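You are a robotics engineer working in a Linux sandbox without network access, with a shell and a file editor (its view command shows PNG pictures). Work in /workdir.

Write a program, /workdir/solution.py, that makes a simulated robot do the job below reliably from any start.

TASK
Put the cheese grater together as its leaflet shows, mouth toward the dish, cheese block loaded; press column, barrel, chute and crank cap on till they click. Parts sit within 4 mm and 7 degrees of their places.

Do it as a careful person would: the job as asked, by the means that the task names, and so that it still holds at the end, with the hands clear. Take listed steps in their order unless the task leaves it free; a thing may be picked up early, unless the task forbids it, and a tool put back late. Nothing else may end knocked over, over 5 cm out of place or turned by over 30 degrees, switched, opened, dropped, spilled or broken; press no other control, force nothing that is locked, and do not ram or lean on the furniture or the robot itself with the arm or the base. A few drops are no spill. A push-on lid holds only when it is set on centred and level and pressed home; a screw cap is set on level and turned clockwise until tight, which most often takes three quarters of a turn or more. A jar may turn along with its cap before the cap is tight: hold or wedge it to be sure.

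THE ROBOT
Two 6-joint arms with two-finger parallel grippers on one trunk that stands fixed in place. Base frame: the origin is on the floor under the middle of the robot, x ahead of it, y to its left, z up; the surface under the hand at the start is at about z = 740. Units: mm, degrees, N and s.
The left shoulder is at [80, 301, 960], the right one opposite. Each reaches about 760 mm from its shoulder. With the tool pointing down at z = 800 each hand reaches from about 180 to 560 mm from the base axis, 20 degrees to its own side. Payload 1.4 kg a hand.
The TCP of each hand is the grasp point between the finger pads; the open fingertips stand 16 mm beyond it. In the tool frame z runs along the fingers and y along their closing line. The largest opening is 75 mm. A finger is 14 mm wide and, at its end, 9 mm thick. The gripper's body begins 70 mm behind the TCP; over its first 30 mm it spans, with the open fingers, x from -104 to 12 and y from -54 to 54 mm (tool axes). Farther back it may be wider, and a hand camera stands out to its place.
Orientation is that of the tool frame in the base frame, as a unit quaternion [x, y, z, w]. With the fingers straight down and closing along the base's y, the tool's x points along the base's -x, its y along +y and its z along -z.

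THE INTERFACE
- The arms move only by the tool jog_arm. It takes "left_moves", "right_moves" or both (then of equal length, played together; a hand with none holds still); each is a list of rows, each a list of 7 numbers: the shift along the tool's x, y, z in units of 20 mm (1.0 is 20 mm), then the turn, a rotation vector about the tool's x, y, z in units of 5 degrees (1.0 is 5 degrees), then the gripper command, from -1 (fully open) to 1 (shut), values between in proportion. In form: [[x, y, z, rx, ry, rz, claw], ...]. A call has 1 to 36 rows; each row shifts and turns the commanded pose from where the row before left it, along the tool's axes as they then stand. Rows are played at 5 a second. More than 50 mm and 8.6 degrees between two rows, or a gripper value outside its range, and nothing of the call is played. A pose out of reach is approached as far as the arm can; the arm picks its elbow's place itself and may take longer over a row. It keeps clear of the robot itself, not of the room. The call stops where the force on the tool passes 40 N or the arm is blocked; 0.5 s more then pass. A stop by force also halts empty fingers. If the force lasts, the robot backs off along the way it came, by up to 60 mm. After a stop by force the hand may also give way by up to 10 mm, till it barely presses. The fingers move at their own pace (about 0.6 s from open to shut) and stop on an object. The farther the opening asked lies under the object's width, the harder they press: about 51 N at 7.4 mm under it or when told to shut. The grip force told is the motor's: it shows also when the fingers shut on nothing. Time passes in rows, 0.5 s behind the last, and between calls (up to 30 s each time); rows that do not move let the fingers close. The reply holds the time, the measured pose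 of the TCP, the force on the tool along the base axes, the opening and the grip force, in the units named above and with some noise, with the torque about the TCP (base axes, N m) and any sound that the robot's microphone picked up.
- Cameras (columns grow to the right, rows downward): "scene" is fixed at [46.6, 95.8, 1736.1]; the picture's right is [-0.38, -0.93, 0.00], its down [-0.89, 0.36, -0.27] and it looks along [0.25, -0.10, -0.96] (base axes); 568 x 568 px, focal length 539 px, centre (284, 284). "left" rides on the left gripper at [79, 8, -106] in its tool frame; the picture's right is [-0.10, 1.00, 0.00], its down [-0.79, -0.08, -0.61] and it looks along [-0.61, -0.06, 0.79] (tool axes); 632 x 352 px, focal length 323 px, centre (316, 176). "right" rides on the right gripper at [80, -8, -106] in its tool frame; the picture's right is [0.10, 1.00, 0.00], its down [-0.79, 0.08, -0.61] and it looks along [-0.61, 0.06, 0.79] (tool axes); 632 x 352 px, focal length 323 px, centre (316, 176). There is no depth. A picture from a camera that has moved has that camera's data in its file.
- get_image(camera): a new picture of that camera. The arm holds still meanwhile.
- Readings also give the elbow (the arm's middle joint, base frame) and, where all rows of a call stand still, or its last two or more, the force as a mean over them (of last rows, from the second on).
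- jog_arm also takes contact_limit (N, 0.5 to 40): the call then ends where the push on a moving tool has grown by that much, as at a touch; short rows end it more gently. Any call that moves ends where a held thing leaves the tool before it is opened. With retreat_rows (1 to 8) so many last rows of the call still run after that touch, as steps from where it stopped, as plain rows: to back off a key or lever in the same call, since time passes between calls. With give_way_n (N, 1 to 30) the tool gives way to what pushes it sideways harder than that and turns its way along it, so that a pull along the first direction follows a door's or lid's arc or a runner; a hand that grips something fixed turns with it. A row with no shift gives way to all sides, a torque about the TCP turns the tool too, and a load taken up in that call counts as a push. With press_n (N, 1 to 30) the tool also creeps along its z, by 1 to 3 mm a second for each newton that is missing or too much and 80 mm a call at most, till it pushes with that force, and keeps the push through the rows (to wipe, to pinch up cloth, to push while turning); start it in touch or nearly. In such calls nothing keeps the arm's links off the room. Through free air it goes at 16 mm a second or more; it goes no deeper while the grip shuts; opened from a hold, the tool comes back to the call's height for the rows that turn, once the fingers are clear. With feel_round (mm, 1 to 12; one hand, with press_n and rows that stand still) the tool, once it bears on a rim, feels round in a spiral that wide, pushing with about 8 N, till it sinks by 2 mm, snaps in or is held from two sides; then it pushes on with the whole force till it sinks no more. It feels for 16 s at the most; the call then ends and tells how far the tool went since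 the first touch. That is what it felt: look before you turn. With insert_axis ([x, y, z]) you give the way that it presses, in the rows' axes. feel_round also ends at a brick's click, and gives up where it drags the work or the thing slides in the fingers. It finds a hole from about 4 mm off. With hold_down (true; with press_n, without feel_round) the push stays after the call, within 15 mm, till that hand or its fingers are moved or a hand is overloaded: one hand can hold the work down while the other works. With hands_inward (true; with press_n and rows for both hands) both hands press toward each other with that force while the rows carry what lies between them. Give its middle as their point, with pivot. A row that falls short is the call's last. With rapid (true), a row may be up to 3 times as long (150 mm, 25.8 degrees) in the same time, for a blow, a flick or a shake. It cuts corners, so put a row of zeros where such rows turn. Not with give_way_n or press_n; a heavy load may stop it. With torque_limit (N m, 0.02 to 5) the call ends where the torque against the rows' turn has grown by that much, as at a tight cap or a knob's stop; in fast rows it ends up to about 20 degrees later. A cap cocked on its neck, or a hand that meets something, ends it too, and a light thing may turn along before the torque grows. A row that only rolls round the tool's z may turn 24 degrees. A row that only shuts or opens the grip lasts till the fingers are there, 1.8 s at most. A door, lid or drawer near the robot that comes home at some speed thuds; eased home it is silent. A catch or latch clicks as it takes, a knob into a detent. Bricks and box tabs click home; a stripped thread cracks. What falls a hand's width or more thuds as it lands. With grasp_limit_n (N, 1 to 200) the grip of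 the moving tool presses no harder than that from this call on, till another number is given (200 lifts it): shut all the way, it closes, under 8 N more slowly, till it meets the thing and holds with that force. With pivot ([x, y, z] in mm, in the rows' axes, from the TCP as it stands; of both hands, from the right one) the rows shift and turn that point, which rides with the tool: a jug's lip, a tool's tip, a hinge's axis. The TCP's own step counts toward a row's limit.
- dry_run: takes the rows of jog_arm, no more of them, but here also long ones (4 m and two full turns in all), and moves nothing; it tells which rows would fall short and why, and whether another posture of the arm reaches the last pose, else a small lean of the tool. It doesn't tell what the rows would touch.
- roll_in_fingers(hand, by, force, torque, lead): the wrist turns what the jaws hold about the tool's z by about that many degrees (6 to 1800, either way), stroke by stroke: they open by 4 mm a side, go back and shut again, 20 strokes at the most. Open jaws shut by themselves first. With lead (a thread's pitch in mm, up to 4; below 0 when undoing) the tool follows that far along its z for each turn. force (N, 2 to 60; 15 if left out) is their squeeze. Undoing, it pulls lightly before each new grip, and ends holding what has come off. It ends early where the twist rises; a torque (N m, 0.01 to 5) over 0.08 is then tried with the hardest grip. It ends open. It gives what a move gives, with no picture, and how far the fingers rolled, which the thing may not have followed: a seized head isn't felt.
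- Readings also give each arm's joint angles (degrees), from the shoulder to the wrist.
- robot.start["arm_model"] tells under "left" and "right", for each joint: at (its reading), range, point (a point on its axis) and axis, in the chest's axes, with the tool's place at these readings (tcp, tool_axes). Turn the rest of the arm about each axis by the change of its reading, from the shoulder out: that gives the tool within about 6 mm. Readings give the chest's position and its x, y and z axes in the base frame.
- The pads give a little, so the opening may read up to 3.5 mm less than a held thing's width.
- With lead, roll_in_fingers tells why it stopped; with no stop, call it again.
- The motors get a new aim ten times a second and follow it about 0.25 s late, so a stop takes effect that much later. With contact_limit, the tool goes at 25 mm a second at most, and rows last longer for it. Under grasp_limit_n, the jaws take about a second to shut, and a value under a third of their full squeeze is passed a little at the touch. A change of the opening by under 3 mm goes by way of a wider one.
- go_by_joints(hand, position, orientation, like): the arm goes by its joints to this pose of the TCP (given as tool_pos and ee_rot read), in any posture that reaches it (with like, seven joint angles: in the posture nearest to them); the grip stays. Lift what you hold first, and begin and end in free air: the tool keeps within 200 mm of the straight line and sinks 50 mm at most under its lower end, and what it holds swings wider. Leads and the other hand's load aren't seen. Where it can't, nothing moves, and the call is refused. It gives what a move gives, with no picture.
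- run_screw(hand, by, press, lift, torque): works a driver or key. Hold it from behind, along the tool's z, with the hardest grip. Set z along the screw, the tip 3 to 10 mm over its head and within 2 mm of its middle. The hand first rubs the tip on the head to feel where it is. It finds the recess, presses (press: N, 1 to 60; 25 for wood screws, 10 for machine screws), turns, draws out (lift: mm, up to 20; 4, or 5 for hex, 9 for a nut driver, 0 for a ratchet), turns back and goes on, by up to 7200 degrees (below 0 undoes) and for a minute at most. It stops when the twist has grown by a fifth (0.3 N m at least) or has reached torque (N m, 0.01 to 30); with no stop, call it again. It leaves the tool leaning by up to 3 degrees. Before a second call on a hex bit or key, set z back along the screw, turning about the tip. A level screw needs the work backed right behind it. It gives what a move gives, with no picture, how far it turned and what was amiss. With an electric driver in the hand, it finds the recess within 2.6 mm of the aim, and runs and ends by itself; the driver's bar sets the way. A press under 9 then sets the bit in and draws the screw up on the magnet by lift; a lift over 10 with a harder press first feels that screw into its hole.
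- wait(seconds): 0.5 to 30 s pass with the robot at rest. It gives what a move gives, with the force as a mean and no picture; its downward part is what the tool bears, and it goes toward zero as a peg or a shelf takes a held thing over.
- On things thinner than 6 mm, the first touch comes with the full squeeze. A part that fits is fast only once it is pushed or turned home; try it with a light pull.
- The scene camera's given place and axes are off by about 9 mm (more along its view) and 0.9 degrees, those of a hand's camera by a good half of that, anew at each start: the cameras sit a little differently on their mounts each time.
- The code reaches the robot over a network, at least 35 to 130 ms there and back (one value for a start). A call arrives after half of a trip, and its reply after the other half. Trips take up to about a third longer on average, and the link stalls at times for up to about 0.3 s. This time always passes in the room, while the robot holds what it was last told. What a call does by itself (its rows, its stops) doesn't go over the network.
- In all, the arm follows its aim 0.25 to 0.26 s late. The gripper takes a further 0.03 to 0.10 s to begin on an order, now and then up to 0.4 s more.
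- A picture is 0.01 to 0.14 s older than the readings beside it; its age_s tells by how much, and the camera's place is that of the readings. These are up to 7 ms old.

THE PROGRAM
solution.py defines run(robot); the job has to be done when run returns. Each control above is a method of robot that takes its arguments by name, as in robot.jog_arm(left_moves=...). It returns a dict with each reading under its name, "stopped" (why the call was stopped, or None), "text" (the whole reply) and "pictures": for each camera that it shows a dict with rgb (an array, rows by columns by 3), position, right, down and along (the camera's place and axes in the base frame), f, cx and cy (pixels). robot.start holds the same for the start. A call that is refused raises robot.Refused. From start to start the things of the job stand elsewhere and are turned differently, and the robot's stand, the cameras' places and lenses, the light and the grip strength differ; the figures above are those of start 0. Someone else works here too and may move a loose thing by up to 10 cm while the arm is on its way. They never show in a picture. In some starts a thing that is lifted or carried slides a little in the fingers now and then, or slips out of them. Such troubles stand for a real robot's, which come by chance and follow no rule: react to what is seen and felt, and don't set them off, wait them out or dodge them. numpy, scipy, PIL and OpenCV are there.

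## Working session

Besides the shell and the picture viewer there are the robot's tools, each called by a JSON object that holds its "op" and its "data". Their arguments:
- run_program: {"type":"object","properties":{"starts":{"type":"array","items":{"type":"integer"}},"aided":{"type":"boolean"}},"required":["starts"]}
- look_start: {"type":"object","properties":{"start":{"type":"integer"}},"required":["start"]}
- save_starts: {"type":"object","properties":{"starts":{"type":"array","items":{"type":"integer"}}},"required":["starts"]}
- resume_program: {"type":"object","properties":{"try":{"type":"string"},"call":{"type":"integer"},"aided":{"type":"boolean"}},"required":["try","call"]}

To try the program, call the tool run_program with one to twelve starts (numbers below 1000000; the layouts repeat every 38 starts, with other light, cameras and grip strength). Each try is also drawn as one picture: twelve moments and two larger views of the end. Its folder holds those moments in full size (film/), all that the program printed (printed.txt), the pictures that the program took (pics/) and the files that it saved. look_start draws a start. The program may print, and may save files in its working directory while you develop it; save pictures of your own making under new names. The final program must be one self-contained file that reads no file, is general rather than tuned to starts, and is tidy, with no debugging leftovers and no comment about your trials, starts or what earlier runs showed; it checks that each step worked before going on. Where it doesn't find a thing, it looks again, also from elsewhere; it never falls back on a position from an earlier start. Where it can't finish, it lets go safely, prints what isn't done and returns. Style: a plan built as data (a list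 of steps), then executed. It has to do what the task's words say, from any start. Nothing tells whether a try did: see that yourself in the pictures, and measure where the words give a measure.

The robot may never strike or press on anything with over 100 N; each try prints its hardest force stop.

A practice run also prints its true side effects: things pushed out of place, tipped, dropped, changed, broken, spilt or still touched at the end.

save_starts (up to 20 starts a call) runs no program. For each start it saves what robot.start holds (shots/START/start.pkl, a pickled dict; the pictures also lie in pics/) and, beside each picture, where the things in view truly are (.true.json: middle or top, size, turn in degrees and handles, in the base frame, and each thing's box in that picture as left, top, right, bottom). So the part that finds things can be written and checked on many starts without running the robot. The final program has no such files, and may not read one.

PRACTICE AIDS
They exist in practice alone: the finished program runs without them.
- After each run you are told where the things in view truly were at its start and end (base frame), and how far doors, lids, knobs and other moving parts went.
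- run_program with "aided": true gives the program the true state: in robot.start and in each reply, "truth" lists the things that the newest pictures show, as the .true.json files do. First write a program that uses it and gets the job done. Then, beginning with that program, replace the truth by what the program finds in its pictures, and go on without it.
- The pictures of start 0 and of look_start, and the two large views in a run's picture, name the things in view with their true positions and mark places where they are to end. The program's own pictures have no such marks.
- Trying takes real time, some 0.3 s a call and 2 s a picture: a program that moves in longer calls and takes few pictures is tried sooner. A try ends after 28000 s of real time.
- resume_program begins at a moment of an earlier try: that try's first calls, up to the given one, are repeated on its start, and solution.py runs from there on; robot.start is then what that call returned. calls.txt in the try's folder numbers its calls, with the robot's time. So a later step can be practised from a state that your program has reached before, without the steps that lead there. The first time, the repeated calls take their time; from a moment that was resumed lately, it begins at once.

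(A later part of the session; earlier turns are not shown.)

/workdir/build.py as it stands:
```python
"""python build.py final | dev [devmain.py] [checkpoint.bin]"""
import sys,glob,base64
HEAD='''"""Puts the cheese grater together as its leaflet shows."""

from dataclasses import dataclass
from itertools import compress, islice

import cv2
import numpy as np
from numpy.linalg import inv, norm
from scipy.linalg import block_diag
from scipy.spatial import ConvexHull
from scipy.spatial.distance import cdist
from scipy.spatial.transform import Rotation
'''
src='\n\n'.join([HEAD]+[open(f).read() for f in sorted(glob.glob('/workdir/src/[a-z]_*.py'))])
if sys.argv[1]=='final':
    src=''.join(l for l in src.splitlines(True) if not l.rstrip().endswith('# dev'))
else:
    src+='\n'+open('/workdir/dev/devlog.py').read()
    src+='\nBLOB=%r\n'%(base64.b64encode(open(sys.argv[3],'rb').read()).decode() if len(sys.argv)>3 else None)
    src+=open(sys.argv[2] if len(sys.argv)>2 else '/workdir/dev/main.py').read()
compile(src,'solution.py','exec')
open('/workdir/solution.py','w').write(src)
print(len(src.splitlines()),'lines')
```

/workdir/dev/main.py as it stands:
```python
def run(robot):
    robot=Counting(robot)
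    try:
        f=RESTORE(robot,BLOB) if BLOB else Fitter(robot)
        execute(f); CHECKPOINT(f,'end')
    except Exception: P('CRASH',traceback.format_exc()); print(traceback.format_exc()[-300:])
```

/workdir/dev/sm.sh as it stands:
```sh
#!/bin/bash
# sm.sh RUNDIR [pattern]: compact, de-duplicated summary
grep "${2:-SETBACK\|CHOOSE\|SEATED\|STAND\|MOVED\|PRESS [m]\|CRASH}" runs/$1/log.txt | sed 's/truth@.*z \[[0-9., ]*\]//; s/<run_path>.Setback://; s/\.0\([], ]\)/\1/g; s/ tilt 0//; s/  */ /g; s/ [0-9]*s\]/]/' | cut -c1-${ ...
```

{"op": "run_program", "data": {"starts": [117,118], "aided": true}}

```text
start 117: the program ran to its end; ended at 2764 s after 1668 calls; force stops 0; side effects: none; picture: runs/032_start117/film.png
truly, at the start (base frame, mm): grater foot middle [306.0, 130.0, 758.0], turned -94.0 degrees; cheese dish middle [389.0, 303.0, 757.0], turned 7.0 degrees; grater drum middle [428.0, 64.0, 788.0], turned -79.0 degrees; grater crank middle [458.0, -80.0, 759.0], turned -74.0 degrees; cheese block middle [492.0, 253.0, 758.0], turned 75.0 degrees; cheese pusher middle [369.0, -12.0, 771.0], turned 41.0 degrees; grater column middle [218.0, 189.0, 774.0], turned -90.0 degrees; grater barrel middle [509.0, 396.0, 783.0], turned -175.0 degrees; crank cap middle [428.0, 207.0, 747.0], turned -48.0 degrees; feed chute middle [295.0, -71.0, 761.0], turned 173.0 degrees; cast iron pot middle [335.0, -435.0, 778.0], turned -90.0 degrees; mill hopper middle [365.0, -230.0, 770.0], turned 0.0 degrees; cross bar middle [530.0, -410.0, 751.0], turned -180.0 degrees; sieve disc middle [300.0, -615.0, 751.0], turned 90.0 degrees; mill paddle middle [435.0, -620.0, 786.0], turned 120.0 degrees; mill crank middle [535.0, -591.0, 760.0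], turned -90.0 degrees
truly, at the end (base frame, mm): grater foot middle [306.0, 130.0, 758.0], turned -94.0 degrees; cheese dish middle [308.0, 166.0, 770.0], turned -91.0 degrees; grater drum middle [303.0, 81.0, 861.0], turned 167.0 degrees; grater crank middle [298.0, 36.0, 834.0], turned 142.0 degrees; cheese block middle [307.0, 171.0, 773.0], turned 160.0 degrees; cheese pusher middle [438.0, 62.0, 771.0], turned -101.0 degrees; grater column middle [303.0, 85.0, 793.0], turned 176.0 degrees; grater barrel middle [303.0, 87.0, 857.0], turned -93.0 degrees; crank cap middle [300.0, 34.0, 859.0], turned -168.0 degrees; feed chute middle [303.0, 81.0, 914.0], turned -93.0 degrees; mill hopper middle [365.0, -230.0, 770.0], turned 0.0 degrees; cast iron pot middle [335.0, -435.0, 778.0], turned -90.0 degrees; cross bar middle [530.0, -410.0, 751.0], turned -180.0 degrees
setback: the grater is not where it was
setback: the cap slipped from the fingers
setback: the chute slipped from the fingers
setback: the pusher slipped from the fingers
setback: the cheese slipped from the fingers
setback: not found: cheese
setback: not found: cheese
setback: not found: cheese
not done: put the cheese in its place; put the pusher in its place

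start 118: the program ran to its end; ended at 1216 s after 785 calls; force stops 0; side effects: none; picture: runs/032_start118/film.png
truly, at the start (base frame, mm): grater foot middle [314.0, 23.0, 758.0], turned -70.0 degrees; cheese dish middle [450.0, 72.0, 757.0], turned -179.0 degrees; grater drum middle [557.0, 251.0, 788.0], turned -175.0 degrees; grater crank middle [561.0, 3.0, 759.0], turned 131.0 degrees; cheese block middle [351.0, -129.0, 758.0], turned 79.0 degrees; cheese pusher middle [443.0, 181.0, 771.0], turned 25.0 degrees; grater column middle [465.0, 310.0, 774.0], turned -54.0 degrees; grater barrel middle [360.0, 357.0, 783.0], turned 137.0 degrees; crank cap middle [421.0, -105.0, 747.0], turned 128.0 degrees; feed chute middle [278.0, -158.0, 761.0], turned 4.0 degrees; cast iron pot middle [335.0, -485.0, 778.0], turned -90.0 degrees; mill hopper middle [365.0, -280.0, 770.0], turned 0.0 degrees; sieve disc middle [300.0, -665.0, 751.0], turned 90.0 degrees; cross bar middle [530.0, -460.0, 751.0], turned -180.0 degrees; mill paddle middle [435.0, -670.0, 786.0], turned 120.0 degrees; bean mill leaflet middle [704.0, -485.0, 873.0], turned -90.0 degrees
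truly, at the end (base frame, mm): grater foot middle [315.0, 23.0, 758.0], turned -70.0 degrees; grater drum middle [332.0, -24.0, 861.0], turned 43.0 degrees; grater crank middle [350.0, -65.0, 833.0], turned 66.0 degrees; cheese block middle [351.0, -129.0, 758.0], turned 79.0 degrees; cheese pusher middle [443.0, 181.0, 771.0], turned 25.0 degrees; grater column middle [330.0, -19.0, 793.0], turned -160.0 degrees; grater barrel middle [329.0, -18.0, 857.0], turned -70.0 degrees; crank cap middle [338.0, -68.0, 750.0], turned -156.0 degrees; feed chute middle [278.0, -158.0, 761.0], turned 4.0 degrees; mill hopper middle [365.0, -280.0, 770.0], turned 0.0 degrees; cast iron pot middle [335.0, -485.0, 778.0], turned -90.0 degrees
setback: the grater is not where it was
setback: the barrel has slid in the fingers
setback: the cap slipped from the fingers
setback: the cap cannot be stood up
setback: the cap cannot be stood up
setback: the cap cannot be stood up
setback: the cap cannot be stood up
setback: the cap cannot be stood up
setback: the cap cannot be stood up
setback: no grasp takes the cap to its place
setback: no grasp takes the cap to its place
setback: no grasp takes the cap to its place
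setback: no grasp takes the cap to its place
setback: no grasp takes the cap to its place
not done: put the cap in its place; put the chute in its place; put the cheese in its place; put the pusher in its place
```

```bash
cd /workdir; for s in 117 118; do W=190 dev/sm.sh 032_start$s; done
```

```text
[47] CHOOSE column [212.1 191.7 740. ] yaw 1 take 37 end 37 direct 35 stops 1 score 35
[83] CHOOSE dish [381.7 306.8 740. ] yaw -6 take 37 end 37 direct 37 stops 1 score 37
[138] CHOOSE dish [304.9 169.4 754.2] yaw -93 take 37 end 37 direct 37 stops 1 score 37
[160] SEATED dish True False [-0.5 0.7 0.8 -0. -0.1 0. ] 
[160] CHOOSE column [502.9 102.2 740.1] yaw 81 take 37 end 37 direct 36 stops 1 score 36
[164] MOVED drum 146 [428, 64, 788] -79 -> 164 [489, 18, 788] -78
[215] SEATED column True True [ 0.1 1. 0.3 0.4 -0.5 0.1] 
[222] CHOOSE barrel [502.8 400. 740. ] yaw -175 take 32 end 37 direct -inf stops 19 score 30
[264] CHOOSE barrel [421.8 102. 740. ] yaw 80 take 37 end 37 direct 36 stops 1 score 36
[287] SETBACK hover < fit < attempt :: the grater is not where it was
[333] CHOOSE dish [297.1 169.5 757.6] yaw -94 tilt 6 take 37 end 37 direct 37 stops 1 score 37
[383] SEATED dish True False [-1. 0.7 0.2 0.2 0.3 0. ] 
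[383] CHOOSE barrel [422.6 103.2 739.9] yaw 20 take 37 end 37 direct 37 stops 1 score 37
[443] SEATED barrel True True [-0.8 0.7 1.1 -0.1 0.5 -0.3] 
[453] CHOOSE drum [485.5 21.5 740. ] yaw -168 take 37 end 35 direct -inf stops 386 score 24
[505] CHOOSE drum [459.2 -10.5 766.9] yaw -180 tilt 92 take 37 end 35 direct -inf stops 155 score 27
[556] CHOOSE drum [427.1 15.4 766.8] yaw 149 tilt 92 take 37 end 35 direct 32 stops 1 score 32
[648] MOVED drum 631 [303, 90, 860] -4 -> 648 [303, 82, 860] -5 tilt 90
[648] SEATED drum True False [ 1.1 -0.3 -0.2 -0.4 0.1 0. ] 
[659] CHOOSE crank [453.9 -76.6 739.9] yaw -73 take 35 end 34 direct -inf stops 91 score 22
[659] CHOOSE crank [453.9 -76.6 739.9] yaw -73 take 35 end 34 direct 1 stops 91 score 22
[696] CHOOSE crank [464.3 -4.1 740. ] yaw 101 take 35 end 34 direct 27 stops 1 score 28
[772] SEATED crank True False [ 0. 0.9 2.1 1.1 -0.4 3.6] 
[772] CHOOSE cap [422.9 209.9 739.7] yaw 15 take 35 end 31 direct -inf stops 11 score 21
[772] CHOOSE cap [422.9 209.9 739.7] yaw 15 take 35 end 31 direct -inf stops 6 score 22
[794] SETBACK sees_held < set_down < fetch < fetch2 < fit < attempt :: the cap slipped from the fingers
[800] CHOOSE cap [501.1 199. 740. ] yaw 8 take 35 end 31 direct -inf stops 11 score 21
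[800] CHOOSE cap [501.1 199. 740. ] yaw 8 take 35 end 31 direct -inf stops 6 score 22
[840] CHOOSE cap [406.2 56.9 740. ] yaw 0 take 35 end 32 direct 25 stops 1 score 25
[915] SEATED cap True True [ 0.4 -0.5 0.5 0.2 -1.3 -0. ] 
[915] CHOOSE chute [290.6 -68.7 739.7] yaw 173 take 35 end 36 direct 31 stops 1 score 31
[934] SETBACK sees_held < inspect < hover < fit < attempt :: the chute slipped from the fingers
[938] MOVED crank 933 [305, 36, 834] 24 -> 938 [298, 36, 834] 143 tilt 94
[938] MOVED pusher 933 [369, -12, 771] 41 -> 938 [387, -32, 757] 42 tilt 83
[992] CHOOSE pusher [362.8 -6.2 751.5] yaw 42 tilt 84 take 34 end 37 direct 32 stops 1 score 32
[1013] SETBACK sees_held < set_down < shift_part < stand_up < attempt :: the pusher slipped from the fingers
[1019] CHOOSE pusher [323.2 -3.4 755.1] yaw 10 tilt 82 take 31 end 37 direct 31 stops 1 score 31
[1065] CHOOSE chute [261.5 -88.5 762.6] yaw -1 tilt 90 take 37 end 37 direct 31 stops 1 score 32
[1110] CHOOSE chute [407.7 -26.2 740. ] yaw 20 take 37 end 36 direct 36 stops 1 score 36
[1176] SEATED chute True True [-0.1 -0.2 -0.1 0.7 -0.7 -0.3] 
[1176] CHOOSE cheese [486.8 256.5 739.9] yaw 75 take 37 end 35 direct 35 stops 1 score 35
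[1200] SETBACK sees_held < inspect < hover < fit < attempt :: the cheese slipped from the fingers
[1355] SETBACK find_parts < attempt :: not found: cheese
[47] CHOOSE dish [450.7 70.7 739.9] yaw 10 take 37 end 37 direct 37 stops 1 score 37
[94] CHOOSE dish [302.8 53.9 753.5] yaw -40 take 37 end 37 direct 37 stops 1 score 37
[117] SEATED dish True False [-0.2 0.8 0.1 -0.1 -0. -0. ] 
[117] CHOOSE column [465.8 308.4 740. ] yaw 37 take 37 end 37 direct 36 stops 1 score 36
[172] SEATED column True True [-0.2 0.7 0.6 -0.1 -0.4 -0.3] 
[172] CHOOSE barrel [360.4 356.2 740. ] yaw 137 take 29 end 37 direct -inf stops 19 score 23
[212] CHOOSE barrel [430.1 66.3 740. ] yaw 18 take 37 end 37 direct 36 stops 1 score 36
[236] SETBACK hover < fit < attempt :: the grater is not where it was
[304] CHOOSE barrel [417.9 56.1 739.9] yaw 0 take 37 end 37 direct 36 stops 1 score 36
[326] SETBACK inspect < pick < pick2 < fetch < fetch2 < fit :: the barrel has slid in the fingers
[344] CHOOSE barrel [429. 67.8 740. ] yaw -1 take 37 end 37 direct 36 stops 1 score 36
[406] SEATED barrel True True [-0.6 0.3 2.4 0.6 0.6 -0.4] 
[416] CHOOSE drum [557.6 250.3 739.9] yaw -176 take 37 end 35 direct -inf stops 463 score 22
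[416] CHOOSE drum [557.6 250.3 739.9] yaw -176 take 37 end 35 direct -inf stops 309 score 24
[464] CHOOSE drum [479.9 79.7 740. ] yaw 81 take 37 end 35 direct -inf stops 155 score 26
[515] CHOOSE drum [436.6 77.4 767.2] yaw -160 tilt 92 take 37 end 35 direct 32 stops 1 score 32
[615] MOVED drum 588 [327, -14, 861] 32 -> 615 [332, -24, 861] 53 tilt 93
[615] SEATED drum True False [-0.3 0.2 -1.1 0.4 0.8 -0. ] 
[625] CHOOSE crank [561.8 0.8 740.1] yaw 131 take 31 end 36 direct -inf stops 19 score 24
[668] CHOOSE crank [428.1 66.3 740. ] yaw 120 take 34 end 35 direct 29 stops 1 score 29
[745] SEATED crank True False [-0.3 0.7 -0.6 -1.2 1.8 1.5] 
[745] CHOOSE cap [ 421.1 -107.2 739.8] yaw -23 take 35 end 31 direct 22 stops 6 score 23
[765] SETBACK sees_held < inspect < hover < fit < attempt :: the cap slipped from the fingers
[771] CHOOSE cap [334.5 -63.4 750.7] yaw 111 tilt 90 take -inf end 35 direct -inf stops 1 score -inf
[771] CHOOSE cap [334.5 -63.4 750.7] yaw 111 tilt 90 take -inf end 37 direct -inf stops 1 score -inf
[771] SETBACK stand_up < attempt :: the cap cannot be stood up
[784] CHOOSE cap [334.5 -63.4 750.7] yaw 111 tilt 90 take -inf end 31 direct -inf stops 1 score -inf
[784] SETBACK fetch < fetch2 < fit < attempt :: no grasp takes the cap to its place
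```

```bash
cd /workdir && for f in runs/0[12]*_start*/log.txt runs/03*_start*/log.txt; do awk -v r=$(dirname $f | sed 's/runs.//') '/CHOOSE/{n=$4} /SABOTAGE drop/{sab=1} /grasp_limit_n/{g=$1; gl=NR; sab=0; j=0} / jog /{j++; last=$0} /text:.*left the tool/{ if(!sab && j>1) print r,n,"gripped",g,"lost",$1,"jogs",j, substr(last,index(last,"jog"),95)} /SETBACK.*slid/{print r,n,"gripped",g,"SLID",$1}' $f; done | cut -c1-190; ls runs | wc -l
```

```text
021_start43 crank gripped [354 lost [433 jogs 70 jog l 3 sum [0. 0. 0. 0. 0. 0.] at [291.4 211.1 901.5] F [-1.3  1.2  2.3] gap 37.2  stopped in 
021_start43 crank gripped [579 lost [584 jogs 5 jog l 33 sum [ 258.5 -129.  -216.7   67.6  -15.9  157.8] at [289.9 287.8 871.6] F [ 0.   1.7 -1
023_start81 drum gripped [369 lost [371 jogs 3 jog r 3 sum [ -6.6   2.1 -16.6   1.    1.3  -0.1] at [436.1  96.7 807.3] F [-0.8 -1.3  2.9] gap
023_start99 barrel gripped [294 lost [394 jogs 78 jog l 1 sum [0. 0. 0. 0. 0. 0.] at [540.6 125.  932.8] F [-0.9 -0.2  0. ] gap 0.0  stopped in r
032_start118 barrel gripped [320 SLID [326
46
```

```bash
cd /workdir && grep -l "slipped\|slid in" runs/*/printed.txt | head -30; grep -h "stopped\|left the tool\|thud" runs/*/log.txt | sed 's/^[^]]*\]//' | sed 's/jog . [0-9]* sum.*gap [0-9.]*//' | cut -c1-140 | sort | uniq -c | sort -rn | head; grep -E '^\[(30[5-9]|31[0-9]|32[0-6]) ' runs/032_start118/log.txt | grep -v ' step ' | cut -c1-180 | tail -16
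```

```text
runs/021_start43/printed.txt
runs/022_start76/printed.txt
runs/023_start99/printed.txt
runs/028_start78/printed.txt
runs/032_start117/printed.txt
runs/032_start118/printed.txt
      5     text: heard: thud
      1  SETBACK jog < set_gap < seize < pick < fetch < fit :: <run_path>.Setback: a move was stopped: stopped in row 3 (left hand): the held thing 
      1  SETBACK jog < nudge < step_to < creep < pick < fetch :: <run_path>.Setback: a move was stopped: stopped in row 1 (right hand): the held thi
      1  SETBACK jog < follow < travel < go < hover < fit :: <run_path>.Setback: a move was stopped: stopped in row 33 (left hand): the held thing l
      1    {'press_n': 6, 'insert_axis': [0.7814798498930222, -0.0009036784700718916, 0.6239298258429211], 'feel_round': 3} stopped in row 5 (right 
      1     text: the right tool went since the first touch: [0.9, -4.3, -5.1] | stopped in row 5 (right hand): it sank and bears again, or is held 
      1     text: stops so far: 1, the hardest at 40 N | stopped in row 2 (left hand): the force on the tool passed its limit at 40 N (the readings 
      1     text: stopped in row 3 (left hand): the held thing left the tool; the commanded pose is now the measured one
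      1     text: stopped in row 1 (right hand): the held thing left the tool; the commanded pose is now the measured one
      1     text: stopped in row 1 (left hand): the held thing left the tool; the commanded pose is now the measured one
[314 448s]  jog l 2 sum [-2.2 -0.5  5.6  0.1 -0.2 -0. ] at [420.3  55.2 804.4] F [-1.7  0.   0.5] gap 73.1  
[315 449s]  jog l 2 sum [ 1.7  0.3  6.6 -0.1  0.2  0. ] at [420.2  55.2 797.8] F [-0.6 -0.6  1.9] gap 73.1  
[316 450s]  jog l 2 sum [-2.7  1.2  6.2  0.  -0.2  0. ] at [422.8  58.4 790.6] F [-4.8  2.3  0.7] gap 73.1  
[317 451s]  jog l 2 sum [ 4.   0.3 -1.9 -0.5  0.9  0.4] at [423.7  56.7 791.6] F [-0.9  0.5  1.1] gap 73.1  
[318 452s]  jog l 2 sum [ 1.5  0.5 -0.7 -0.   0.1  0.1] at [423.7  56.8 791.6] F [-1.9  0.   0.8] gap 73.1  
[319 453s]  jog l 2 sum [ 0.8 -0.1 -0.3 -0.   0.1  0.1] at [421.4  56.7 791.5] F [-2.3  2.3 -0.2] gap 73.1  
[320 455s]  jog l 3 sum [0. 0. 0. 0. 0. 0.] at [421.6  57.  791.5] F [-1.3  1.2  0. ] gap 56.1 {'grasp_limit_n': 200} 
[321 457s]  jog l 3 sum [ -5.8   1.9 -22.8  -0.1   0.1   0.1] at [421.3  59.5 812.1] F [ 0.7  0.  -2.3] gap 56.0  
[322 458s]  jog l 3 sum [ -4.1  -1.3 -25.1   0.2  -0.3   0.2] at [422.   57.3 836.8] F [ 3.3 -1.5 -2.1] gap 56.0  
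[323 459s]  jog l 1 sum [0. 0. 0. 0. 0. 0.] at [422.   57.4 836.9] F [ 2.8 -1.5 -2.3] gap 56.0  
[324 459s] LOOK l drum:0.56/326/1 pusher:0.73/190/1 cap:0.81/93/2 | miss ['barrel'] lost [] barrel(s0.15 n311 u13 c0.78 v0.82)
[324 459s]    held [  17.1    0.    48.9   -0.  -165.2   -0. ]
[325 460s]  jog l 1 sum [0. 0. 0. 0. 0. 0.] at [422.6  57.6 836.3] F [ 2.7 -0.9 -2.5] gap 56.0  
[326 460s] LOOK l drum:0.56/325/1 barrel:0.73/355/11 pusher:0.71/190/1 crank:0.74/21/0 cap:0.81/92/0 | miss [] lost []
[326 460s]    held [  22.1    0.6   64.9   -0.7 -164.9    1.3]
[326 460s] SETBACK inspect < pick < pick2 < fetch < fetch2 < fit :: <run_path>.Setback: the barrel has slid in the fingers
```

```bash
cd /workdir && ls -l --time-style=full-iso runs/032_start118 | awk '{print $7,$9}' | sed -n '2,4p;40,42p;$p'; ls -ld --time-style=full-iso runs/032_start11? runs/031* runs/030*| awk '{print $7,$9}'; grep -c get_image runs/032_start118/calls.txt; sed -n '/^def candidates/,$p' src/d_view.py; sed -n '/def resting/,/^$/p' src/b_shape.py; uptime
```

```text
00:00:00.000000000 calls.txt
21:50:54.988221012 ck_0000.bin
21:52:17.190713990 ck_0047.bin
21:54:14.470718032 look_0126.jpg
21:54:26.992084270 look_0134.jpg
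21:54:39.462718893 look_0137.jpg
21:50:51.705740804 solution.py
21:11:28.326629591 runs/030_start25
21:24:13.322655956 runs/031_start25
22:44:16.902821509 runs/032_start117
22:20:43.478772796 runs/032_start118
126
def candidates(view, camera, part, rest, others, allowed):
    """Poses on the table, best first, where the part's mark has its colour and its edges are borne out."""
    *mark, radius = part.mark if rest is HERE else np.multiply(part.mark, (1, 1, 0.6, 0.5))
    mark, seen = apply(rest, mark), inv(camera)
    scale = view.f / max(camera[2, 3] - TABLE, 140)
    times = int(np.clip(np.rint(part.shape.radius * scale / 36), 1, 3))
    small = view.shrunk(times)
    coloured = np.isin(view.colours, part.colours) & (view.silhouette(others) == 0) & (view.blocked == 0)
    pixels = grid(*(np.arange(0, size, 1.5 * times) for size in view.size))
    pixels = pixels[view.at(cv2.blur(coloured.astype(np.float32), (int(3 * radius * scale) + 3,) * 2), pixels) > 0.12]
    spots = on_level(view, camera, pixels, TABLE + mark[2])
    ring = apply(spin(Z, np.arange(0, 360, 30)), X)
    spots = spots[allowed(spots) & (norm(spots - camera[:3, 3], axis=1) < 750)]
    spots = spots[view.at(coloured, view.project(apply(seen, spots[:, None] + radius * ring))).mean(1) > 0.55]
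    around = view.project(apply(seen, spots[:, None] - Z * mark[2] + (part.shape.radius + 6) * ring))
    spots = spots[(view.at(view.colours, around) == WOOD).mean(1) > 0.35]
    found = []
    while len(spots):
        near = norm(spots - spots[0], axis=1) < 50 * times
        group, spots, tries = spots[near], spots[~near], []
        middle = group.mean(0)
        for yaw in np.arange(0, part.period if rest is HERE else 360, 7.5):
            there = pose(middle) @ spin(Z, yaw) @ pose(-mark) @ rest
            sighting = Sighting(small, part.shape, seen @ there, reach=0, most=60, whole=True)
            places = apply(seen @ there, sighting.points) + ((group - middle) @ seen[:3, :3].T)[:, None]
            merits = small.edginess(places, sighting) / (len(sighting.points) + 1)
            tries.append((merits.max(), pose(group[merits.argmax()] - middle) @ there))
        found += sorted(tries, key=lambda entry: -entry[0])[:4]
    return [there for merit, there in sorted(found, key=lambda entry: -entry[0])[:7] if merit > 0.35]
    def resting(self, turn):
        """The pose in which it touches a level face, turned like this, with its middle over the origin."""
        x, y, _ = np.moveaxis(apply(turn, self.middle), -1, 0)
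        return shift(-x, -y, -apply(turn, self.corners)[..., 2].min(-1)) @ turn

 22:54:52 up  6:18,  0 users,  load average: 0.05, 0.05, 0.18
```

```bash
cd /workdir && for r in 032_start117 032_start118 023_start78 023_start81 023_start99 023_start106 023_start112; do echo $r $(ls -l --time-style=full-iso runs/$r/ck_*.bin | awk '{print substr($7,1,8),substr($9,length($9)-7,4)}' | tr '\n' ' '); done
```

```text
032_start117 21:50:54 0000 21:52:20 0047 21:53:15 0083 21:55:34 0160 21:57:08 0215 21:57:23 0222 21:59:43 0308 22:00:08 0321 22:01:50 0383 22:03:49 0443 22:09:19 0648 22:12:45 0772 22:13:17 0794 22:13:28 0800 22:16:14 0915 22:16:49 0934 22:19:14 0992 22:19:54 1013 22:20:11 1019 22:21:24 1059 22:21:43 1065 22:23:06 1104 22:23:42 1110 22:25:25 1176 22:26:01 1200 22:30:46 1355 22:36:48 1511 22:42:46 1668
032_start118 21:50:54 0000 21:52:17 0047 21:53:58 0117 21:56:04 0172 21:58:22 0256 21:59:47 0304 22:00:33 0344 22:02:40 0406 22:08:41 0615 22:12:09 0745 22:12:46 0765 22:13:01 0771 22:14:25 0778 22:19:39 0784 22:19:57 0785
023_start78 19:06:06 0000 19:07:23 0045 19:08:24 0095 19:09:30 0155 19:12:14 0284 19:16:15 0481 19:18:49 0600 19:20:35 0679 19:21:44 0736 19:22:56 0790 19:23:01 0794 19:23:10 0800 19:24:22 0864 19:24:25 0865
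023_start81 19:05:51 0000 19:07:09 0045 19:07:47 0081 19:07:52 0084 19:08:53 0134 19:10:03 0193 19:12:08 0290 19:13:44 0372 19:14:02 0383 19:16:58 0531 19:19:27 0648 19:21:04 0720 19:22:22 0780 19:23:16 0826 19:24:14 0881 19:24:16 0882
023_start99 19:05:51 0000 19:07:09 0045 19:07:54 0087 19:08:02 0091 19:09:15 0156 19:11:34 0276 19:11:57 0302 19:20:56 0420 19:21:16 0424 19:21:37 0430 19:22:49 0431 19:23:00 0432
023_start106 19:05:51 0000 19:07:30 0048 19:08:14 0083 19:08:56 0121 19:09:29 0153 19:09:40 0159 19:10:16 0189 19:10:21 0192 19:11:28 0245 19:12:38 0316 19:12:49 0322 19:14:03 0392 19:19:00 0636 19:21:30 0754 19:23:23 0836 19:24:12 0879 19:24:21 0885 19:29:36 1167 19:30:56 1223 19:32:09 1274 19:33:36 1338 19:33:38 1339
023_start112 19:05:51 0000 19:07:07 0045 19:08:36 0142 19:08:41 0149 19:08:44 0151 19:08:46 0152
```

```bash
cd /workdir && python build.py dev
```

```text
2534 lines
```

{"op": "run_program", "data": {"starts": [175,188,153,160,168,169,181,180,161,176,172,171], "aided": true}}

```text
start 175: the program ran to its end; ended at 1637 s after 1203 calls; force stops 0; side effects: none; picture: runs/033_start175/film.png
truly, at the start (base frame, mm): grater foot middle [340.0, 85.0, 758.0], turned -95.0 degrees; cheese dish middle [454.0, 162.0, 757.0], turned 85.0 degrees; grater drum middle [521.0, 398.0, 788.0], turned 66.0 degrees; grater crank middle [321.0, 298.0, 759.0], turned -140.0 degrees; cheese block middle [502.0, -50.0, 758.0], turned -102.0 degrees; cheese pusher middle [578.0, 46.0, 771.0], turned -101.0 degrees; grater column middle [300.0, 397.0, 774.0], turned -142.0 degrees; grater barrel middle [432.0, 298.0, 783.0], turned -90.0 degrees; crank cap middle [446.0, 88.0, 747.0], turned -165.0 degrees; feed chute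 middle [350.0, -57.0, 761.0], turned 13.0 degrees; cast iron pot middle [385.0, -435.0, 778.0], turned -90.0 degrees; mill hopper middle [415.0, -230.0, 770.0], turned 0.0 degrees; sieve disc middle [350.0, -615.0, 751.0], turned 90.0 degrees; cross bar middle [580.0, -410.0, 751.0], turned -180.0 degrees; mill paddle middle [485.0, -620.0, 786.0], turned 120.0 degrees
truly, at the end (base frame, mm): grater foot middle [340.0, 84.0, 758.0], turned -95.0 degrees; cheese dish middle [344.0, 119.0, 770.0], turned -9.0 degrees; grater drum middle [336.0, 37.0, 860.0], turned 176.0 degrees; grater crank middle [328.0, -9.0, 835.0], turned 152.0 degrees; cheese pusher middle [335.0, 39.0, 952.0], turned -96.0 degrees; grater column middle [336.0, 40.0, 793.0], turned 174.0 degrees; grater barrel middle [336.0, 44.0, 856.0], turned -97.0 degrees; crank cap middle [330.0, -9.0, 861.0], turned -7.0 degrees; feed chute middle [336.0, 39.0, 914.0], turned 84.0 degrees; mill hopper middle [415.0, -230.0, 770.0], turned 0.0 degrees; cast iron pot middle [385.0, -435.0, 778.0], turned -90.0 degrees
setback: a joint of the grater has popped open
the grater is put together

start 188: the program ran to its end; ended at 1673 s after 1186 calls; force stops 0; side effects: none; picture: runs/033_start188/film.png
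truly, at the start (base frame, mm): grater foot middle [389.0, 179.0, 758.0], turned -97.0 degrees; cheese dish middle [366.0, 388.0, 757.0], turned -108.0 degrees; grater drum middle [574.0, 407.0, 788.0], turned -1.0 degrees; grater crank middle [659.0, 178.0, 759.0], turned -124.0 degrees; cheese block middle [482.0, 278.0, 758.0], turned -2.0 degrees; cheese pusher middle [585.0, 153.0, 771.0], turned 133.0 degrees; grater column middle [569.0, 264.0, 774.0], turned 36.0 degrees; grater barrel middle [651.0, 299.0, 783.0], turned -17.0 degrees; crank cap middle [489.0, 142.0, 747.0], turned 160.0 degrees; feed chute middle [355.0, 19.0, 761.0], turned -12.0 degrees; mill hopper middle [465.0, -180.0, 770.0], turned 0.0 degrees
truly, at the end (base frame, mm): grater foot middle [389.0, 179.0, 758.0], turned -97.0 degrees; cheese dish middle [394.0, 215.0, 770.0], turned -171.0 degrees; grater drum middle [384.0, 134.0, 861.0], turned -150.0 degrees; grater crank middle [379.0, 87.0, 836.0], turned 152.0 degrees; cheese block middle [386.0, 136.0, 904.0], turned 85.0 degrees; cheese pusher middle [385.0, 137.0, 953.0], turned -93.0 degrees; grater column middle [384.0, 134.0, 793.0], turned -97.0 degrees; grater barrel middle [384.0, 139.0, 856.0], turned -95.0 degrees; crank cap middle [380.0, 87.0, 862.0], turned -7.0 degrees; feed chute middle [385.0, 136.0, 914.0], turned -94.0 degrees; cast iron pot middle [435.0, -385.0, 778.0], turned -90.0 degrees; mill hopper middle [465.0, -180.0, 770.0], turned 0.0 degrees; sieve disc middle [400.0, -565.0, 751.0], turned 90.0 degrees
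setback: the crank is not where it was
setback: the crank is not where it was
setback: the crank is not where it was
setback: the crank is not where it was
setback: the crank is not where it was
the grater is put together

start 153: the program ran to its end; ended at 1133 s after 824 calls; force stops 0; side effects: none; picture: runs/033_start153/film.png
truly, at the start (base frame, mm): grater foot middle [399.0, 114.0, 758.0], turned -90.0 degrees; cheese dish middle [604.0, 260.0, 757.0], turned -160.0 degrees; grater drum middle [475.0, 367.0, 788.0], turned 38.0 degrees; grater crank middle [522.0, 17.0, 759.0], turned 102.0 degrees; cheese block middle [658.0, -116.0, 758.0], turned -58.0 degrees; cheese pusher middle [489.0, 90.0, 771.0], turned -2.0 degrees; grater column middle [364.0, 361.0, 774.0], turned -175.0 degrees; grater barrel middle [400.0, 276.0, 783.0], turned -164.0 degrees; crank cap middle [438.0, -4.0, 747.0], turned -174.0 degrees; feed chute middle [497.0, 215.0, 761.0], turned 15.0 degrees; cast iron pot middle [435.0, -435.0, 778.0], turned -90.0 degrees; mill hopper middle [465.0, -230.0, 770.0], turned 0.0 degrees; sieve disc middle [400.0, -615.0, 751.0], turned 90.0 degrees; mill paddle middle [535.0, -620.0, 786.0], turned 120.0 degrees; cross bar middle [630.0, -410.0, 751.0], turned -180.0 degrees
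truly, at the end (base frame, mm): grater foot middle [399.0, 114.0, 758.0], turned -90.0 degrees; cheese dish middle [400.0, 151.0, 770.0], turned 174.0 degrees; grater drum middle [399.0, 56.0, 862.0], turned 93.0 degrees; grater crank middle [400.0, 11.0, 829.0], turned 93.0 degrees; cheese block middle [658.0, -116.0, 758.0], turned -58.0 degrees; cheese pusher middle [489.0, 90.0, 771.0], turned -2.0 degrees; grater column middle [399.0, 67.0, 794.0], turned 90.0 degrees; grater barrel middle [399.0, 64.0, 858.0], turned -89.0 degrees; feed chute middle [497.0, 215.0, 761.0], turned 15.0 degrees; mill hopper middle [464.0, -231.0, 770.0], turned 1.0 degrees; cast iron pot middle [435.0, -435.0, 778.0], turned -90.0 degrees
setback: a joint of the grater has popped open
setback: the barrel is not where it was
setback: the barrel is not where it was
setback: the barrel is not where it was
setback: the barrel is not where it was
setback: the barrel is not where it was
setback: a joint of the grater has popped open
setback: the barrel is not where it was
not done: put the barrel in its place; put the crank in its place; put the cap in its place; put the chute in its place; put the cheese in its place; put the pusher in its place

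start 160: the program ran to its end; ended at 2279 s after 1519 calls; force stops 0; side effects: none; picture: runs/033_start160/film.png
truly, at the start (base frame, mm): grater foot middle [380.0, 102.0, 758.0], turned -52.0 degrees; cheese dish middle [522.0, 295.0, 757.0], turned -14.0 degrees; grater drum middle [579.0, 135.0, 788.0], turned 100.0 degrees; grater crank middle [510.0, 128.0, 759.0], turned 82.0 degrees; cheese block middle [307.0, -65.0, 758.0], turned -57.0 degrees; cheese pusher middle [462.0, -111.0, 771.0], turned -154.0 degrees; grater column middle [590.0, 212.0, 774.0], turned -9.0 degrees; grater barrel middle [415.0, 286.0, 783.0], turned 59.0 degrees; crank cap middle [364.0, -165.0, 747.0], turned 140.0 degrees; feed chute middle [527.0, 21.0, 761.0], turned -54.0 degrees; mill hopper middle [415.0, -280.0, 770.0], turned 0.0 degrees; cast iron pot middle [385.0, -485.0, 778.0], turned -90.0 degrees
truly, at the end (base frame, mm): grater foot middle [380.0, 102.0, 758.0], turned -52.0 degrees; cheese dish middle [359.0, 131.0, 770.0], turned 4.0 degrees; grater drum middle [410.0, 64.0, 861.0], turned -150.0 degrees; grater crank middle [435.0, 25.0, 834.0], turned -166.0 degrees; cheese pusher middle [411.0, 63.0, 952.0], turned -52.0 degrees; grater column middle [407.0, 66.0, 793.0], turned -52.0 degrees; grater barrel middle [406.0, 69.0, 857.0], turned -52.0 degrees; crank cap middle [438.0, 27.0, 860.0], turned -138.0 degrees; feed chute middle [410.0, 64.0, 914.0], turned -52.0 degrees; mill hopper middle [415.0, -280.0, 770.0], turned 0.0 degrees; cast iron pot middle [385.0, -485.0, 778.0], turned -90.0 degrees
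setback: the barrel has slid in the fingers
setback: a move was stopped: stopped in row 6 (left hand): the held thing left the tool; the commanded pose is now the measured one
setback: a move was stopped: stopped in row 3 (left hand): the held thing left the tool; the commanded pose is now the measured one
the grater is put together

start 168: the program ran to its end; ended at 2436 s after 1464 calls; force stops 0; side effects: g crank on the floor; picture: runs/033_start168/film.png
truly, at the start (base frame, mm): grater foot middle [491.0, 142.0, 758.0], turned 180.0 degrees; cheese dish middle [462.0, -84.0, 757.0], turned -47.0 degrees; grater drum middle [557.0, 290.0, 788.0], turned 94.0 degrees; grater crank middle [675.0, -12.0, 759.0], turned 102.0 degrees; cheese block middle [624.0, -101.0, 758.0], turned 95.0 degrees; cheese pusher middle [457.0, 15.0, 771.0], turned -173.0 degrees; grater column middle [527.0, 362.0, 774.0], turned -17.0 degrees; grater barrel middle [458.0, 255.0, 783.0], turned -160.0 degrees; crank cap middle [369.0, 87.0, 747.0], turned 100.0 degrees; feed chute middle [344.0, -68.0, 761.0], turned -91.0 degrees; cast iron pot middle [435.0, -485.0, 778.0], turned -90.0 degrees; mill hopper middle [465.0, -280.0, 770.0], turned 0.0 degrees; sieve disc middle [400.0, -665.0, 751.0], turned 90.0 degrees; cross bar middle [630.0, -460.0, 751.0], turned -180.0 degrees; mill paddle middle [535.0, -670.0, 786.0], turned 120.0 degrees
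truly, at the end (base frame, mm): grater foot middle [488.0, 155.0, 758.0], turned -118.0 degrees; cheese dish middle [504.0, 187.0, 770.0], turned -37.0 degrees; grater drum middle [465.0, 114.0, 860.0], turned -27.0 degrees; cheese block middle [624.0, -101.0, 758.0], turned 95.0 degrees; cheese pusher middle [541.0, 15.0, 771.0], turned 160.0 degrees; grater column middle [466.0, 116.0, 793.0], turned -28.0 degrees; grater barrel middle [468.0, 119.0, 856.0], turned -118.0 degrees; crank cap middle [369.0, 87.0, 747.0], turned 100.0 degrees; feed chute middle [344.0, -68.0, 761.0], turned -91.0 degrees; mill hopper middle [465.0, -280.0, 770.0], turned 0.0 degrees; cast iron pot middle [435.0, -485.0, 778.0], turned -90.0 degrees
setback: the dish is not where it was
setback: the drum has slid in the fingers
setback: the crank is not seen in the fingers
setback: the right hand met something
setback: the right hand met something
setback: the right hand met something
setback: the right hand met something
setback: the crank is not where it was
setback: the right hand does not reach there
setback: the right hand does not reach there
setback: the right hand does not reach there
setback: the right hand does not reach there
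setback: the crank is not where it was
setback: not found: crank
setback: not found: crank
setback: not found: crank
setback: not found: crank
not done: put the crank in its place; put the cap in its place; put the chute in its place; put the cheese in its place; put the pusher in its place

start 169: the program ran to its end; ended at 520 s after 357 calls; force stops 0; side effects: none; picture: runs/033_start169/film.png
truly, at the start (base frame, mm): grater foot middle [414.0, 147.0, 758.0], turned 99.0 degrees; cheese dish middle [355.0, 346.0, 757.0], turned 36.0 degrees; grater drum middle [591.0, 89.0, 788.0], turned 173.0 degrees; grater crank middle [588.0, -31.0, 759.0], turned -42.0 degrees; cheese block middle [496.0, -113.0, 758.0], turned 171.0 degrees; cheese pusher middle [320.0, -95.0, 771.0], turned 80.0 degrees; grater column middle [301.0, 161.0, 774.0], turned 80.0 degrees; grater barrel middle [486.0, 313.0, 783.0], turned -46.0 degrees; crank cap middle [402.0, -90.0, 747.0], turned 178.0 degrees; feed chute middle [502.0, -32.0, 761.0], turned -150.0 degrees; cast iron pot middle [385.0, -485.0, 778.0], turned -90.0 degrees; mill hopper middle [415.0, -280.0, 770.0], turned 0.0 degrees; sieve disc middle [350.0, -665.0, 751.0], turned 90.0 degrees; cross bar middle [580.0, -460.0, 751.0], turned -180.0 degrees; mill paddle middle [485.0, -670.0, 786.0], turned 120.0 degrees
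truly, at the end (base frame, mm): grater foot middle [428.0, 112.0, 758.0], turned 114.0 degrees; cheese dish middle [443.0, 78.0, 770.0], turned -84.0 degrees; grater drum middle [599.0, 145.0, 788.0], turned 174.0 degrees; grater crank middle [588.0, -31.0, 759.0], turned -42.0 degrees; cheese block middle [496.0, -113.0, 758.0], turned 171.0 degrees; grater column middle [410.0, 153.0, 793.0], turned -156.0 degrees; grater barrel middle [412.0, 149.0, 856.0], turned 114.0 degrees; crank cap middle [402.0, -90.0, 747.0], turned 178.0 degrees; feed chute middle [502.0, -32.0, 761.0], turned -150.0 degrees; mill hopper middle [415.0, -280.0, 770.0], turned 0.0 degrees; cast iron pot middle [385.0, -485.0, 778.0], turned -90.0 degrees
setback: no grasp takes the drum to its place
setback: no grasp takes the drum to its place
setback: no grasp takes the drum to its place
setback: no grasp takes the drum to its place
setback: no grasp takes the drum to its place
setback: no grasp takes the drum to its place
not done: put the drum in its place; put the crank in its place; put the cap in its place; put the chute in its place; put the cheese in its place; put the pusher in its place

start 181: the program ran to its end; ended at 1184 s after 885 calls; force stops 0; side effects: none; picture: runs/033_start181/film.png
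truly, at the start (base frame, mm): grater foot middle [309.0, 28.0, 758.0], turned -94.0 degrees; cheese dish middle [429.0, 97.0, 757.0], turned 87.0 degrees; grater drum middle [486.0, 215.0, 788.0], turned 142.0 degrees; grater crank middle [371.0, -151.0, 759.0], turned 4.0 degrees; cheese block middle [528.0, 21.0, 758.0], turned 129.0 degrees; cheese pusher middle [351.0, 169.0, 771.0], turned -171.0 degrees; grater column middle [447.0, -75.0, 774.0], turned -101.0 degrees; grater barrel middle [339.0, 320.0, 783.0], turned -55.0 degrees; crank cap middle [273.0, -104.0, 747.0], turned -55.0 degrees; feed chute middle [524.0, -99.0, 761.0], turned 164.0 degrees; mill hopper middle [365.0, -280.0, 770.0], turned 0.0 degrees; cheese grater leaflet middle [711.0, 105.0, 873.0], turned -88.0 degrees; cast iron pot middle [335.0, -485.0, 778.0], turned -90.0 degrees
truly, at the end (base frame, mm): grater foot middle [309.0, 28.0, 758.0], turned -94.0 degrees; cheese dish middle [311.0, 62.0, 770.0], turned 59.0 degrees; grater crank middle [303.0, -67.0, 834.0], turned 70.0 degrees; cheese pusher middle [307.0, -20.0, 953.0], turned -93.0 degrees; grater column middle [306.0, -17.0, 793.0], turned -94.0 degrees; grater barrel middle [306.0, -14.0, 856.0], turned -93.0 degrees; crank cap middle [303.0, -67.0, 860.0], turned 177.0 degrees; feed chute middle [306.0, -19.0, 914.0], turned 87.0 degrees; mill hopper middle [365.0, -280.0, 770.0], turned 0.0 degrees; cast iron pot middle [335.0, -485.0, 778.0], turned -90.0 degrees
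the grater is put together

start 180: the program ran to its end; ended at 1189 s after 908 calls; force stops 0; side effects: none; picture: runs/033_start180/film.png
truly, at the start (base frame, mm): grater foot middle [354.0, 47.0, 758.0], turned -121.0 degrees; cheese dish middle [531.0, 144.0, 757.0], turned 53.0 degrees; grater drum middle [331.0, 224.0, 788.0], turned -179.0 degrees; grater crank middle [520.0, -171.0, 759.0], turned -119.0 degrees; cheese block middle [262.0, -153.0, 758.0], turned 6.0 degrees; cheese pusher middle [514.0, -32.0, 771.0], turned -104.0 degrees; grater column middle [260.0, 282.0, 774.0], turned 129.0 degrees; grater barrel middle [477.0, 306.0, 783.0], turned 64.0 degrees; crank cap middle [231.0, -64.0, 747.0], turned 99.0 degrees; feed chute middle [329.0, -119.0, 761.0], turned -44.0 degrees; mill hopper middle [365.0, -280.0, 770.0], turned 0.0 degrees; cheese grater leaflet middle [724.0, 185.0, 873.0], turned -92.0 degrees
truly, at the end (base frame, mm): grater foot middle [351.0, 46.0, 758.0], turned -115.0 degrees; cheese dish middle [366.0, 78.0, 770.0], turned -31.0 degrees; grater drum middle [331.0, 4.0, 860.0], turned -24.0 degrees; grater crank middle [317.0, -41.0, 835.0], turned -5.0 degrees; cheese block middle [332.0, 6.0, 903.0], turned 70.0 degrees; cheese pusher middle [332.0, 6.0, 952.0], turned -110.0 degrees; grater column middle [332.0, 5.0, 793.0], turned -24.0 degrees; grater barrel middle [333.0, 9.0, 856.0], turned -112.0 degrees; crank cap middle [314.0, -40.0, 861.0], turned 159.0 degrees; feed chute middle [331.0, 5.0, 914.0], turned 70.0 degrees; mill hopper middle [365.0, -280.0, 770.0], turned 0.0 degrees; cast iron pot middle [335.0, -485.0, 778.0], turned -90.0 degrees
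the grater is put together

start 161: the program ran to its end; ended at 1549 s after 1221 calls; force stops 0; side effects: none; picture: runs/033_start161/film.png
truly, at the start (base frame, mm): grater foot middle [401.0, 142.0, 758.0], turned 77.0 degrees; cheese dish middle [566.0, 192.0, 757.0], turned -145.0 degrees; grater drum middle [628.0, 6.0, 788.0], turned -99.0 degrees; grater crank middle [627.0, 323.0, 759.0], turned 172.0 degrees; cheese block middle [470.0, -131.0, 758.0], turned 55.0 degrees; cheese pusher middle [371.0, -12.0, 771.0], turned -167.0 degrees; grater column middle [508.0, 334.0, 774.0], turned 175.0 degrees; grater barrel middle [375.0, 345.0, 783.0], turned -48.0 degrees; crank cap middle [550.0, -87.0, 747.0], turned -69.0 degrees; feed chute middle [486.0, -3.0, 761.0], turned -130.0 degrees; mill hopper middle [465.0, -280.0, 770.0], turned 0.0 degrees
truly, at the end (base frame, mm): grater foot middle [395.0, 61.0, 758.0], turned 89.0 degrees; cheese dish middle [396.0, 24.0, 770.0], turned 123.0 degrees; grater drum middle [396.0, 109.0, 860.0], turned -3.0 degrees; cheese pusher middle [398.0, 108.0, 952.0], turned -92.0 degrees; grater column middle [395.0, 106.0, 793.0], turned 179.0 degrees; grater barrel middle [395.0, 102.0, 857.0], turned 87.0 degrees; feed chute middle [396.0, 108.0, 914.0], turned 88.0 degrees; mill hopper middle [465.0, -280.0, 770.0], turned 0.0 degrees; cast iron pot middle [435.0, -485.0, 778.0], turned -90.0 degrees
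setback: the grater is not where it was
setback: the grater is not where it was
setback: the grater is not where it was
the grater is put together

start 176: the program ran to its end; ended at 1199 s after 875 calls; force stops 0; side effects: none; picture: runs/033_start176/film.png
truly, at the start (base frame, mm): grater foot middle [381.0, 138.0, 758.0], turned -91.0 degrees; cheese dish middle [614.0, 140.0, 757.0], turned 44.0 degrees; grater drum middle [497.0, -55.0, 788.0], turned -147.0 degrees; grater crank middle [418.0, 388.0, 759.0], turned -121.0 degrees; cheese block middle [530.0, 17.0, 758.0], turned 151.0 degrees; cheese pusher middle [415.0, -105.0, 771.0], turned 76.0 degrees; grater column middle [567.0, 245.0, 774.0], turned -74.0 degrees; grater barrel middle [476.0, 273.0, 783.0], turned -94.0 degrees; crank cap middle [347.0, -8.0, 747.0], turned -158.0 degrees; feed chute middle [515.0, 167.0, 761.0], turned 144.0 degrees; cast iron pot middle [435.0, -435.0, 778.0], turned -90.0 degrees; sieve disc middle [400.0, -615.0, 751.0], turned 90.0 degrees; mill hopper middle [465.0, -230.0, 770.0], turned 0.0 degrees; cross bar middle [630.0, -410.0, 751.0], turned -180.0 degrees; mill crank middle [635.0, -591.0, 760.0], turned -90.0 degrees
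truly, at the end (base frame, mm): grater foot middle [381.0, 137.0, 758.0], turned -91.0 degrees; cheese dish middle [382.0, 172.0, 770.0], turned -41.0 degrees; grater drum middle [380.0, 86.0, 861.0], turned -58.0 degrees; grater crank middle [379.0, 41.0, 832.0], turned 116.0 degrees; cheese pusher middle [380.0, 82.0, 953.0], turned 90.0 degrees; grater column middle [380.0, 92.0, 793.0], turned 180.0 degrees; grater barrel middle [380.0, 94.0, 857.0], turned -91.0 degrees; crank cap middle [380.0, 40.0, 858.0], turned -1.0 degrees; feed chute middle [380.0, 85.0, 915.0], turned 90.0 degrees; mill hopper middle [465.0, -230.0, 770.0], turned 0.0 degrees; cast iron pot middle [435.0, -435.0, 778.0], turned -90.0 degrees
the grater is put together

start 172: the program ran to its end; ended at 1433 s after 1028 calls; force stops 0; side effects: none; picture: runs/033_start172/film.png
truly, at the start (base frame, mm): grater foot middle [371.0, 138.0, 758.0], turned -79.0 degrees; cheese dish middle [352.0, 336.0, 757.0], turned 157.0 degrees; grater drum middle [499.0, 163.0, 788.0], turned 40.0 degrees; grater crank middle [541.0, 368.0, 759.0], turned -79.0 degrees; cheese block middle [469.0, -66.0, 758.0], turned 56.0 degrees; cheese pusher middle [572.0, -84.0, 771.0], turned 11.0 degrees; grater column middle [497.0, 75.0, 774.0], turned 122.0 degrees; grater barrel middle [597.0, 203.0, 783.0], turned 118.0 degrees; crank cap middle [410.0, 4.0, 747.0], turned -105.0 degrees; feed chute middle [326.0, -88.0, 761.0], turned 10.0 degrees; mill hopper middle [415.0, -230.0, 770.0], turned 0.0 degrees; cast iron pot middle [385.0, -435.0, 778.0], turned -90.0 degrees
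truly, at the end (base frame, mm): grater foot middle [371.0, 137.0, 758.0], turned -79.0 degrees; cheese dish middle [365.0, 174.0, 770.0], turned 76.0 degrees; grater drum middle [380.0, 90.0, 860.0], turned 11.0 degrees; grater crank middle [392.0, 46.0, 834.0], turned 36.0 degrees; cheese pusher middle [382.0, 91.0, 952.0], turned 101.0 degrees; grater column middle [379.0, 93.0, 793.0], turned 101.0 degrees; grater barrel middle [379.0, 96.0, 857.0], turned -79.0 degrees; crank cap middle [389.0, 45.0, 860.0], turned -165.0 degrees; feed chute middle [380.0, 91.0, 914.0], turned 101.0 degrees; mill hopper middle [415.0, -230.0, 770.0], turned 0.0 degrees; cast iron pot middle [385.0, -435.0, 778.0], turned -90.0 degrees
setback: the drum is not where it was
setback: a joint of the grater has popped open
the grater is put together

start 171: the program ran to its end; ended at 692 s after 512 calls; force stops 0; side effects: none; picture: runs/033_start171/film.png
truly, at the start (base frame, mm): grater foot middle [421.0, 177.0, 758.0], turned -20.0 degrees; cheese dish middle [629.0, 60.0, 757.0], turned -114.0 degrees; grater drum middle [652.0, 178.0, 788.0], turned -75.0 degrees; grater crank middle [593.0, -100.0, 759.0], turned 164.0 degrees; cheese block middle [387.0, -165.0, 758.0], turned -144.0 degrees; cheese pusher middle [388.0, -105.0, 771.0], turned 155.0 degrees; grater column middle [424.0, 327.0, 774.0], turned -109.0 degrees; grater barrel middle [544.0, 326.0, 783.0], turned -125.0 degrees; crank cap middle [505.0, 10.0, 747.0], turned -110.0 degrees; feed chute middle [444.0, -29.0, 761.0], turned 72.0 degrees; cast iron pot middle [435.0, -485.0, 778.0], turned -90.0 degrees; mill hopper middle [465.0, -280.0, 770.0], turned 0.0 degrees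; sieve disc middle [400.0, -665.0, 751.0], turned 90.0 degrees; cross bar middle [630.0, -460.0, 751.0], turned -180.0 degrees; mill paddle middle [535.0, -670.0, 786.0], turned 120.0 degrees
truly, at the end (base frame, mm): grater foot middle [418.0, 168.0, 758.0], turned -62.0 degrees; cheese dish middle [401.0, 200.0, 770.0], turned -164.0 degrees; grater drum middle [588.0, 120.0, 766.0], turned -161.0 degrees; grater crank middle [593.0, -100.0, 759.0], turned 164.0 degrees; cheese block middle [387.0, -165.0, 758.0], turned -144.0 degrees; cheese pusher middle [388.0, -105.0, 771.0], turned 155.0 degrees; grater column middle [439.0, 128.0, 793.0], turned -153.0 degrees; grater barrel middle [436.0, 132.0, 857.0], turned -60.0 degrees; crank cap middle [505.0, 10.0, 747.0], turned -110.0 degrees; feed chute middle [444.0, -29.0, 761.0], turned 72.0 degrees; mill hopper middle [465.0, -280.0, 770.0], turned 0.0 degrees; cast iron pot middle [435.0, -485.0, 778.0], turned -90.0 degrees
setback: the drum has slid in the fingers
setback: the drum's shaft was not seen
setback: the drum's shaft was not seen
setback: the drum's shaft was not seen
setback: the drum's shaft was not seen
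setback: the drum's shaft was not seen
setback: the drum's shaft was not seen
not done: put the drum in its place; put the crank in its place; put the cap in its place; put the chute in its place; put the cheese in its place; put the pusher in its place
```

```bash
cd /workdir; for r in runs/033_*; do echo $r $(ls -l --time-style=full-iso $r/ck_*.bin | awk '{print substr($7,1,8)}' | sed -n '1p;$p'); done
```

```text
runs/033_start153 22:59:46 23:25:30
runs/033_start160 22:59:27 23:47:35
runs/033_start161 22:59:27 23:34:32
runs/033_start168 22:59:27 23:47:19
runs/033_start169 22:59:45 23:11:36
runs/033_start171 22:59:47 23:15:19
runs/033_start172 23:00:10 23:31:46
runs/033_start175 23:00:10 23:37:41
runs/033_start176 22:59:27 23:27:30
runs/033_start180 22:59:46 23:27:25
runs/033_start181 23:00:11 23:26:47
runs/033_start188 23:00:10 23:36:35
```

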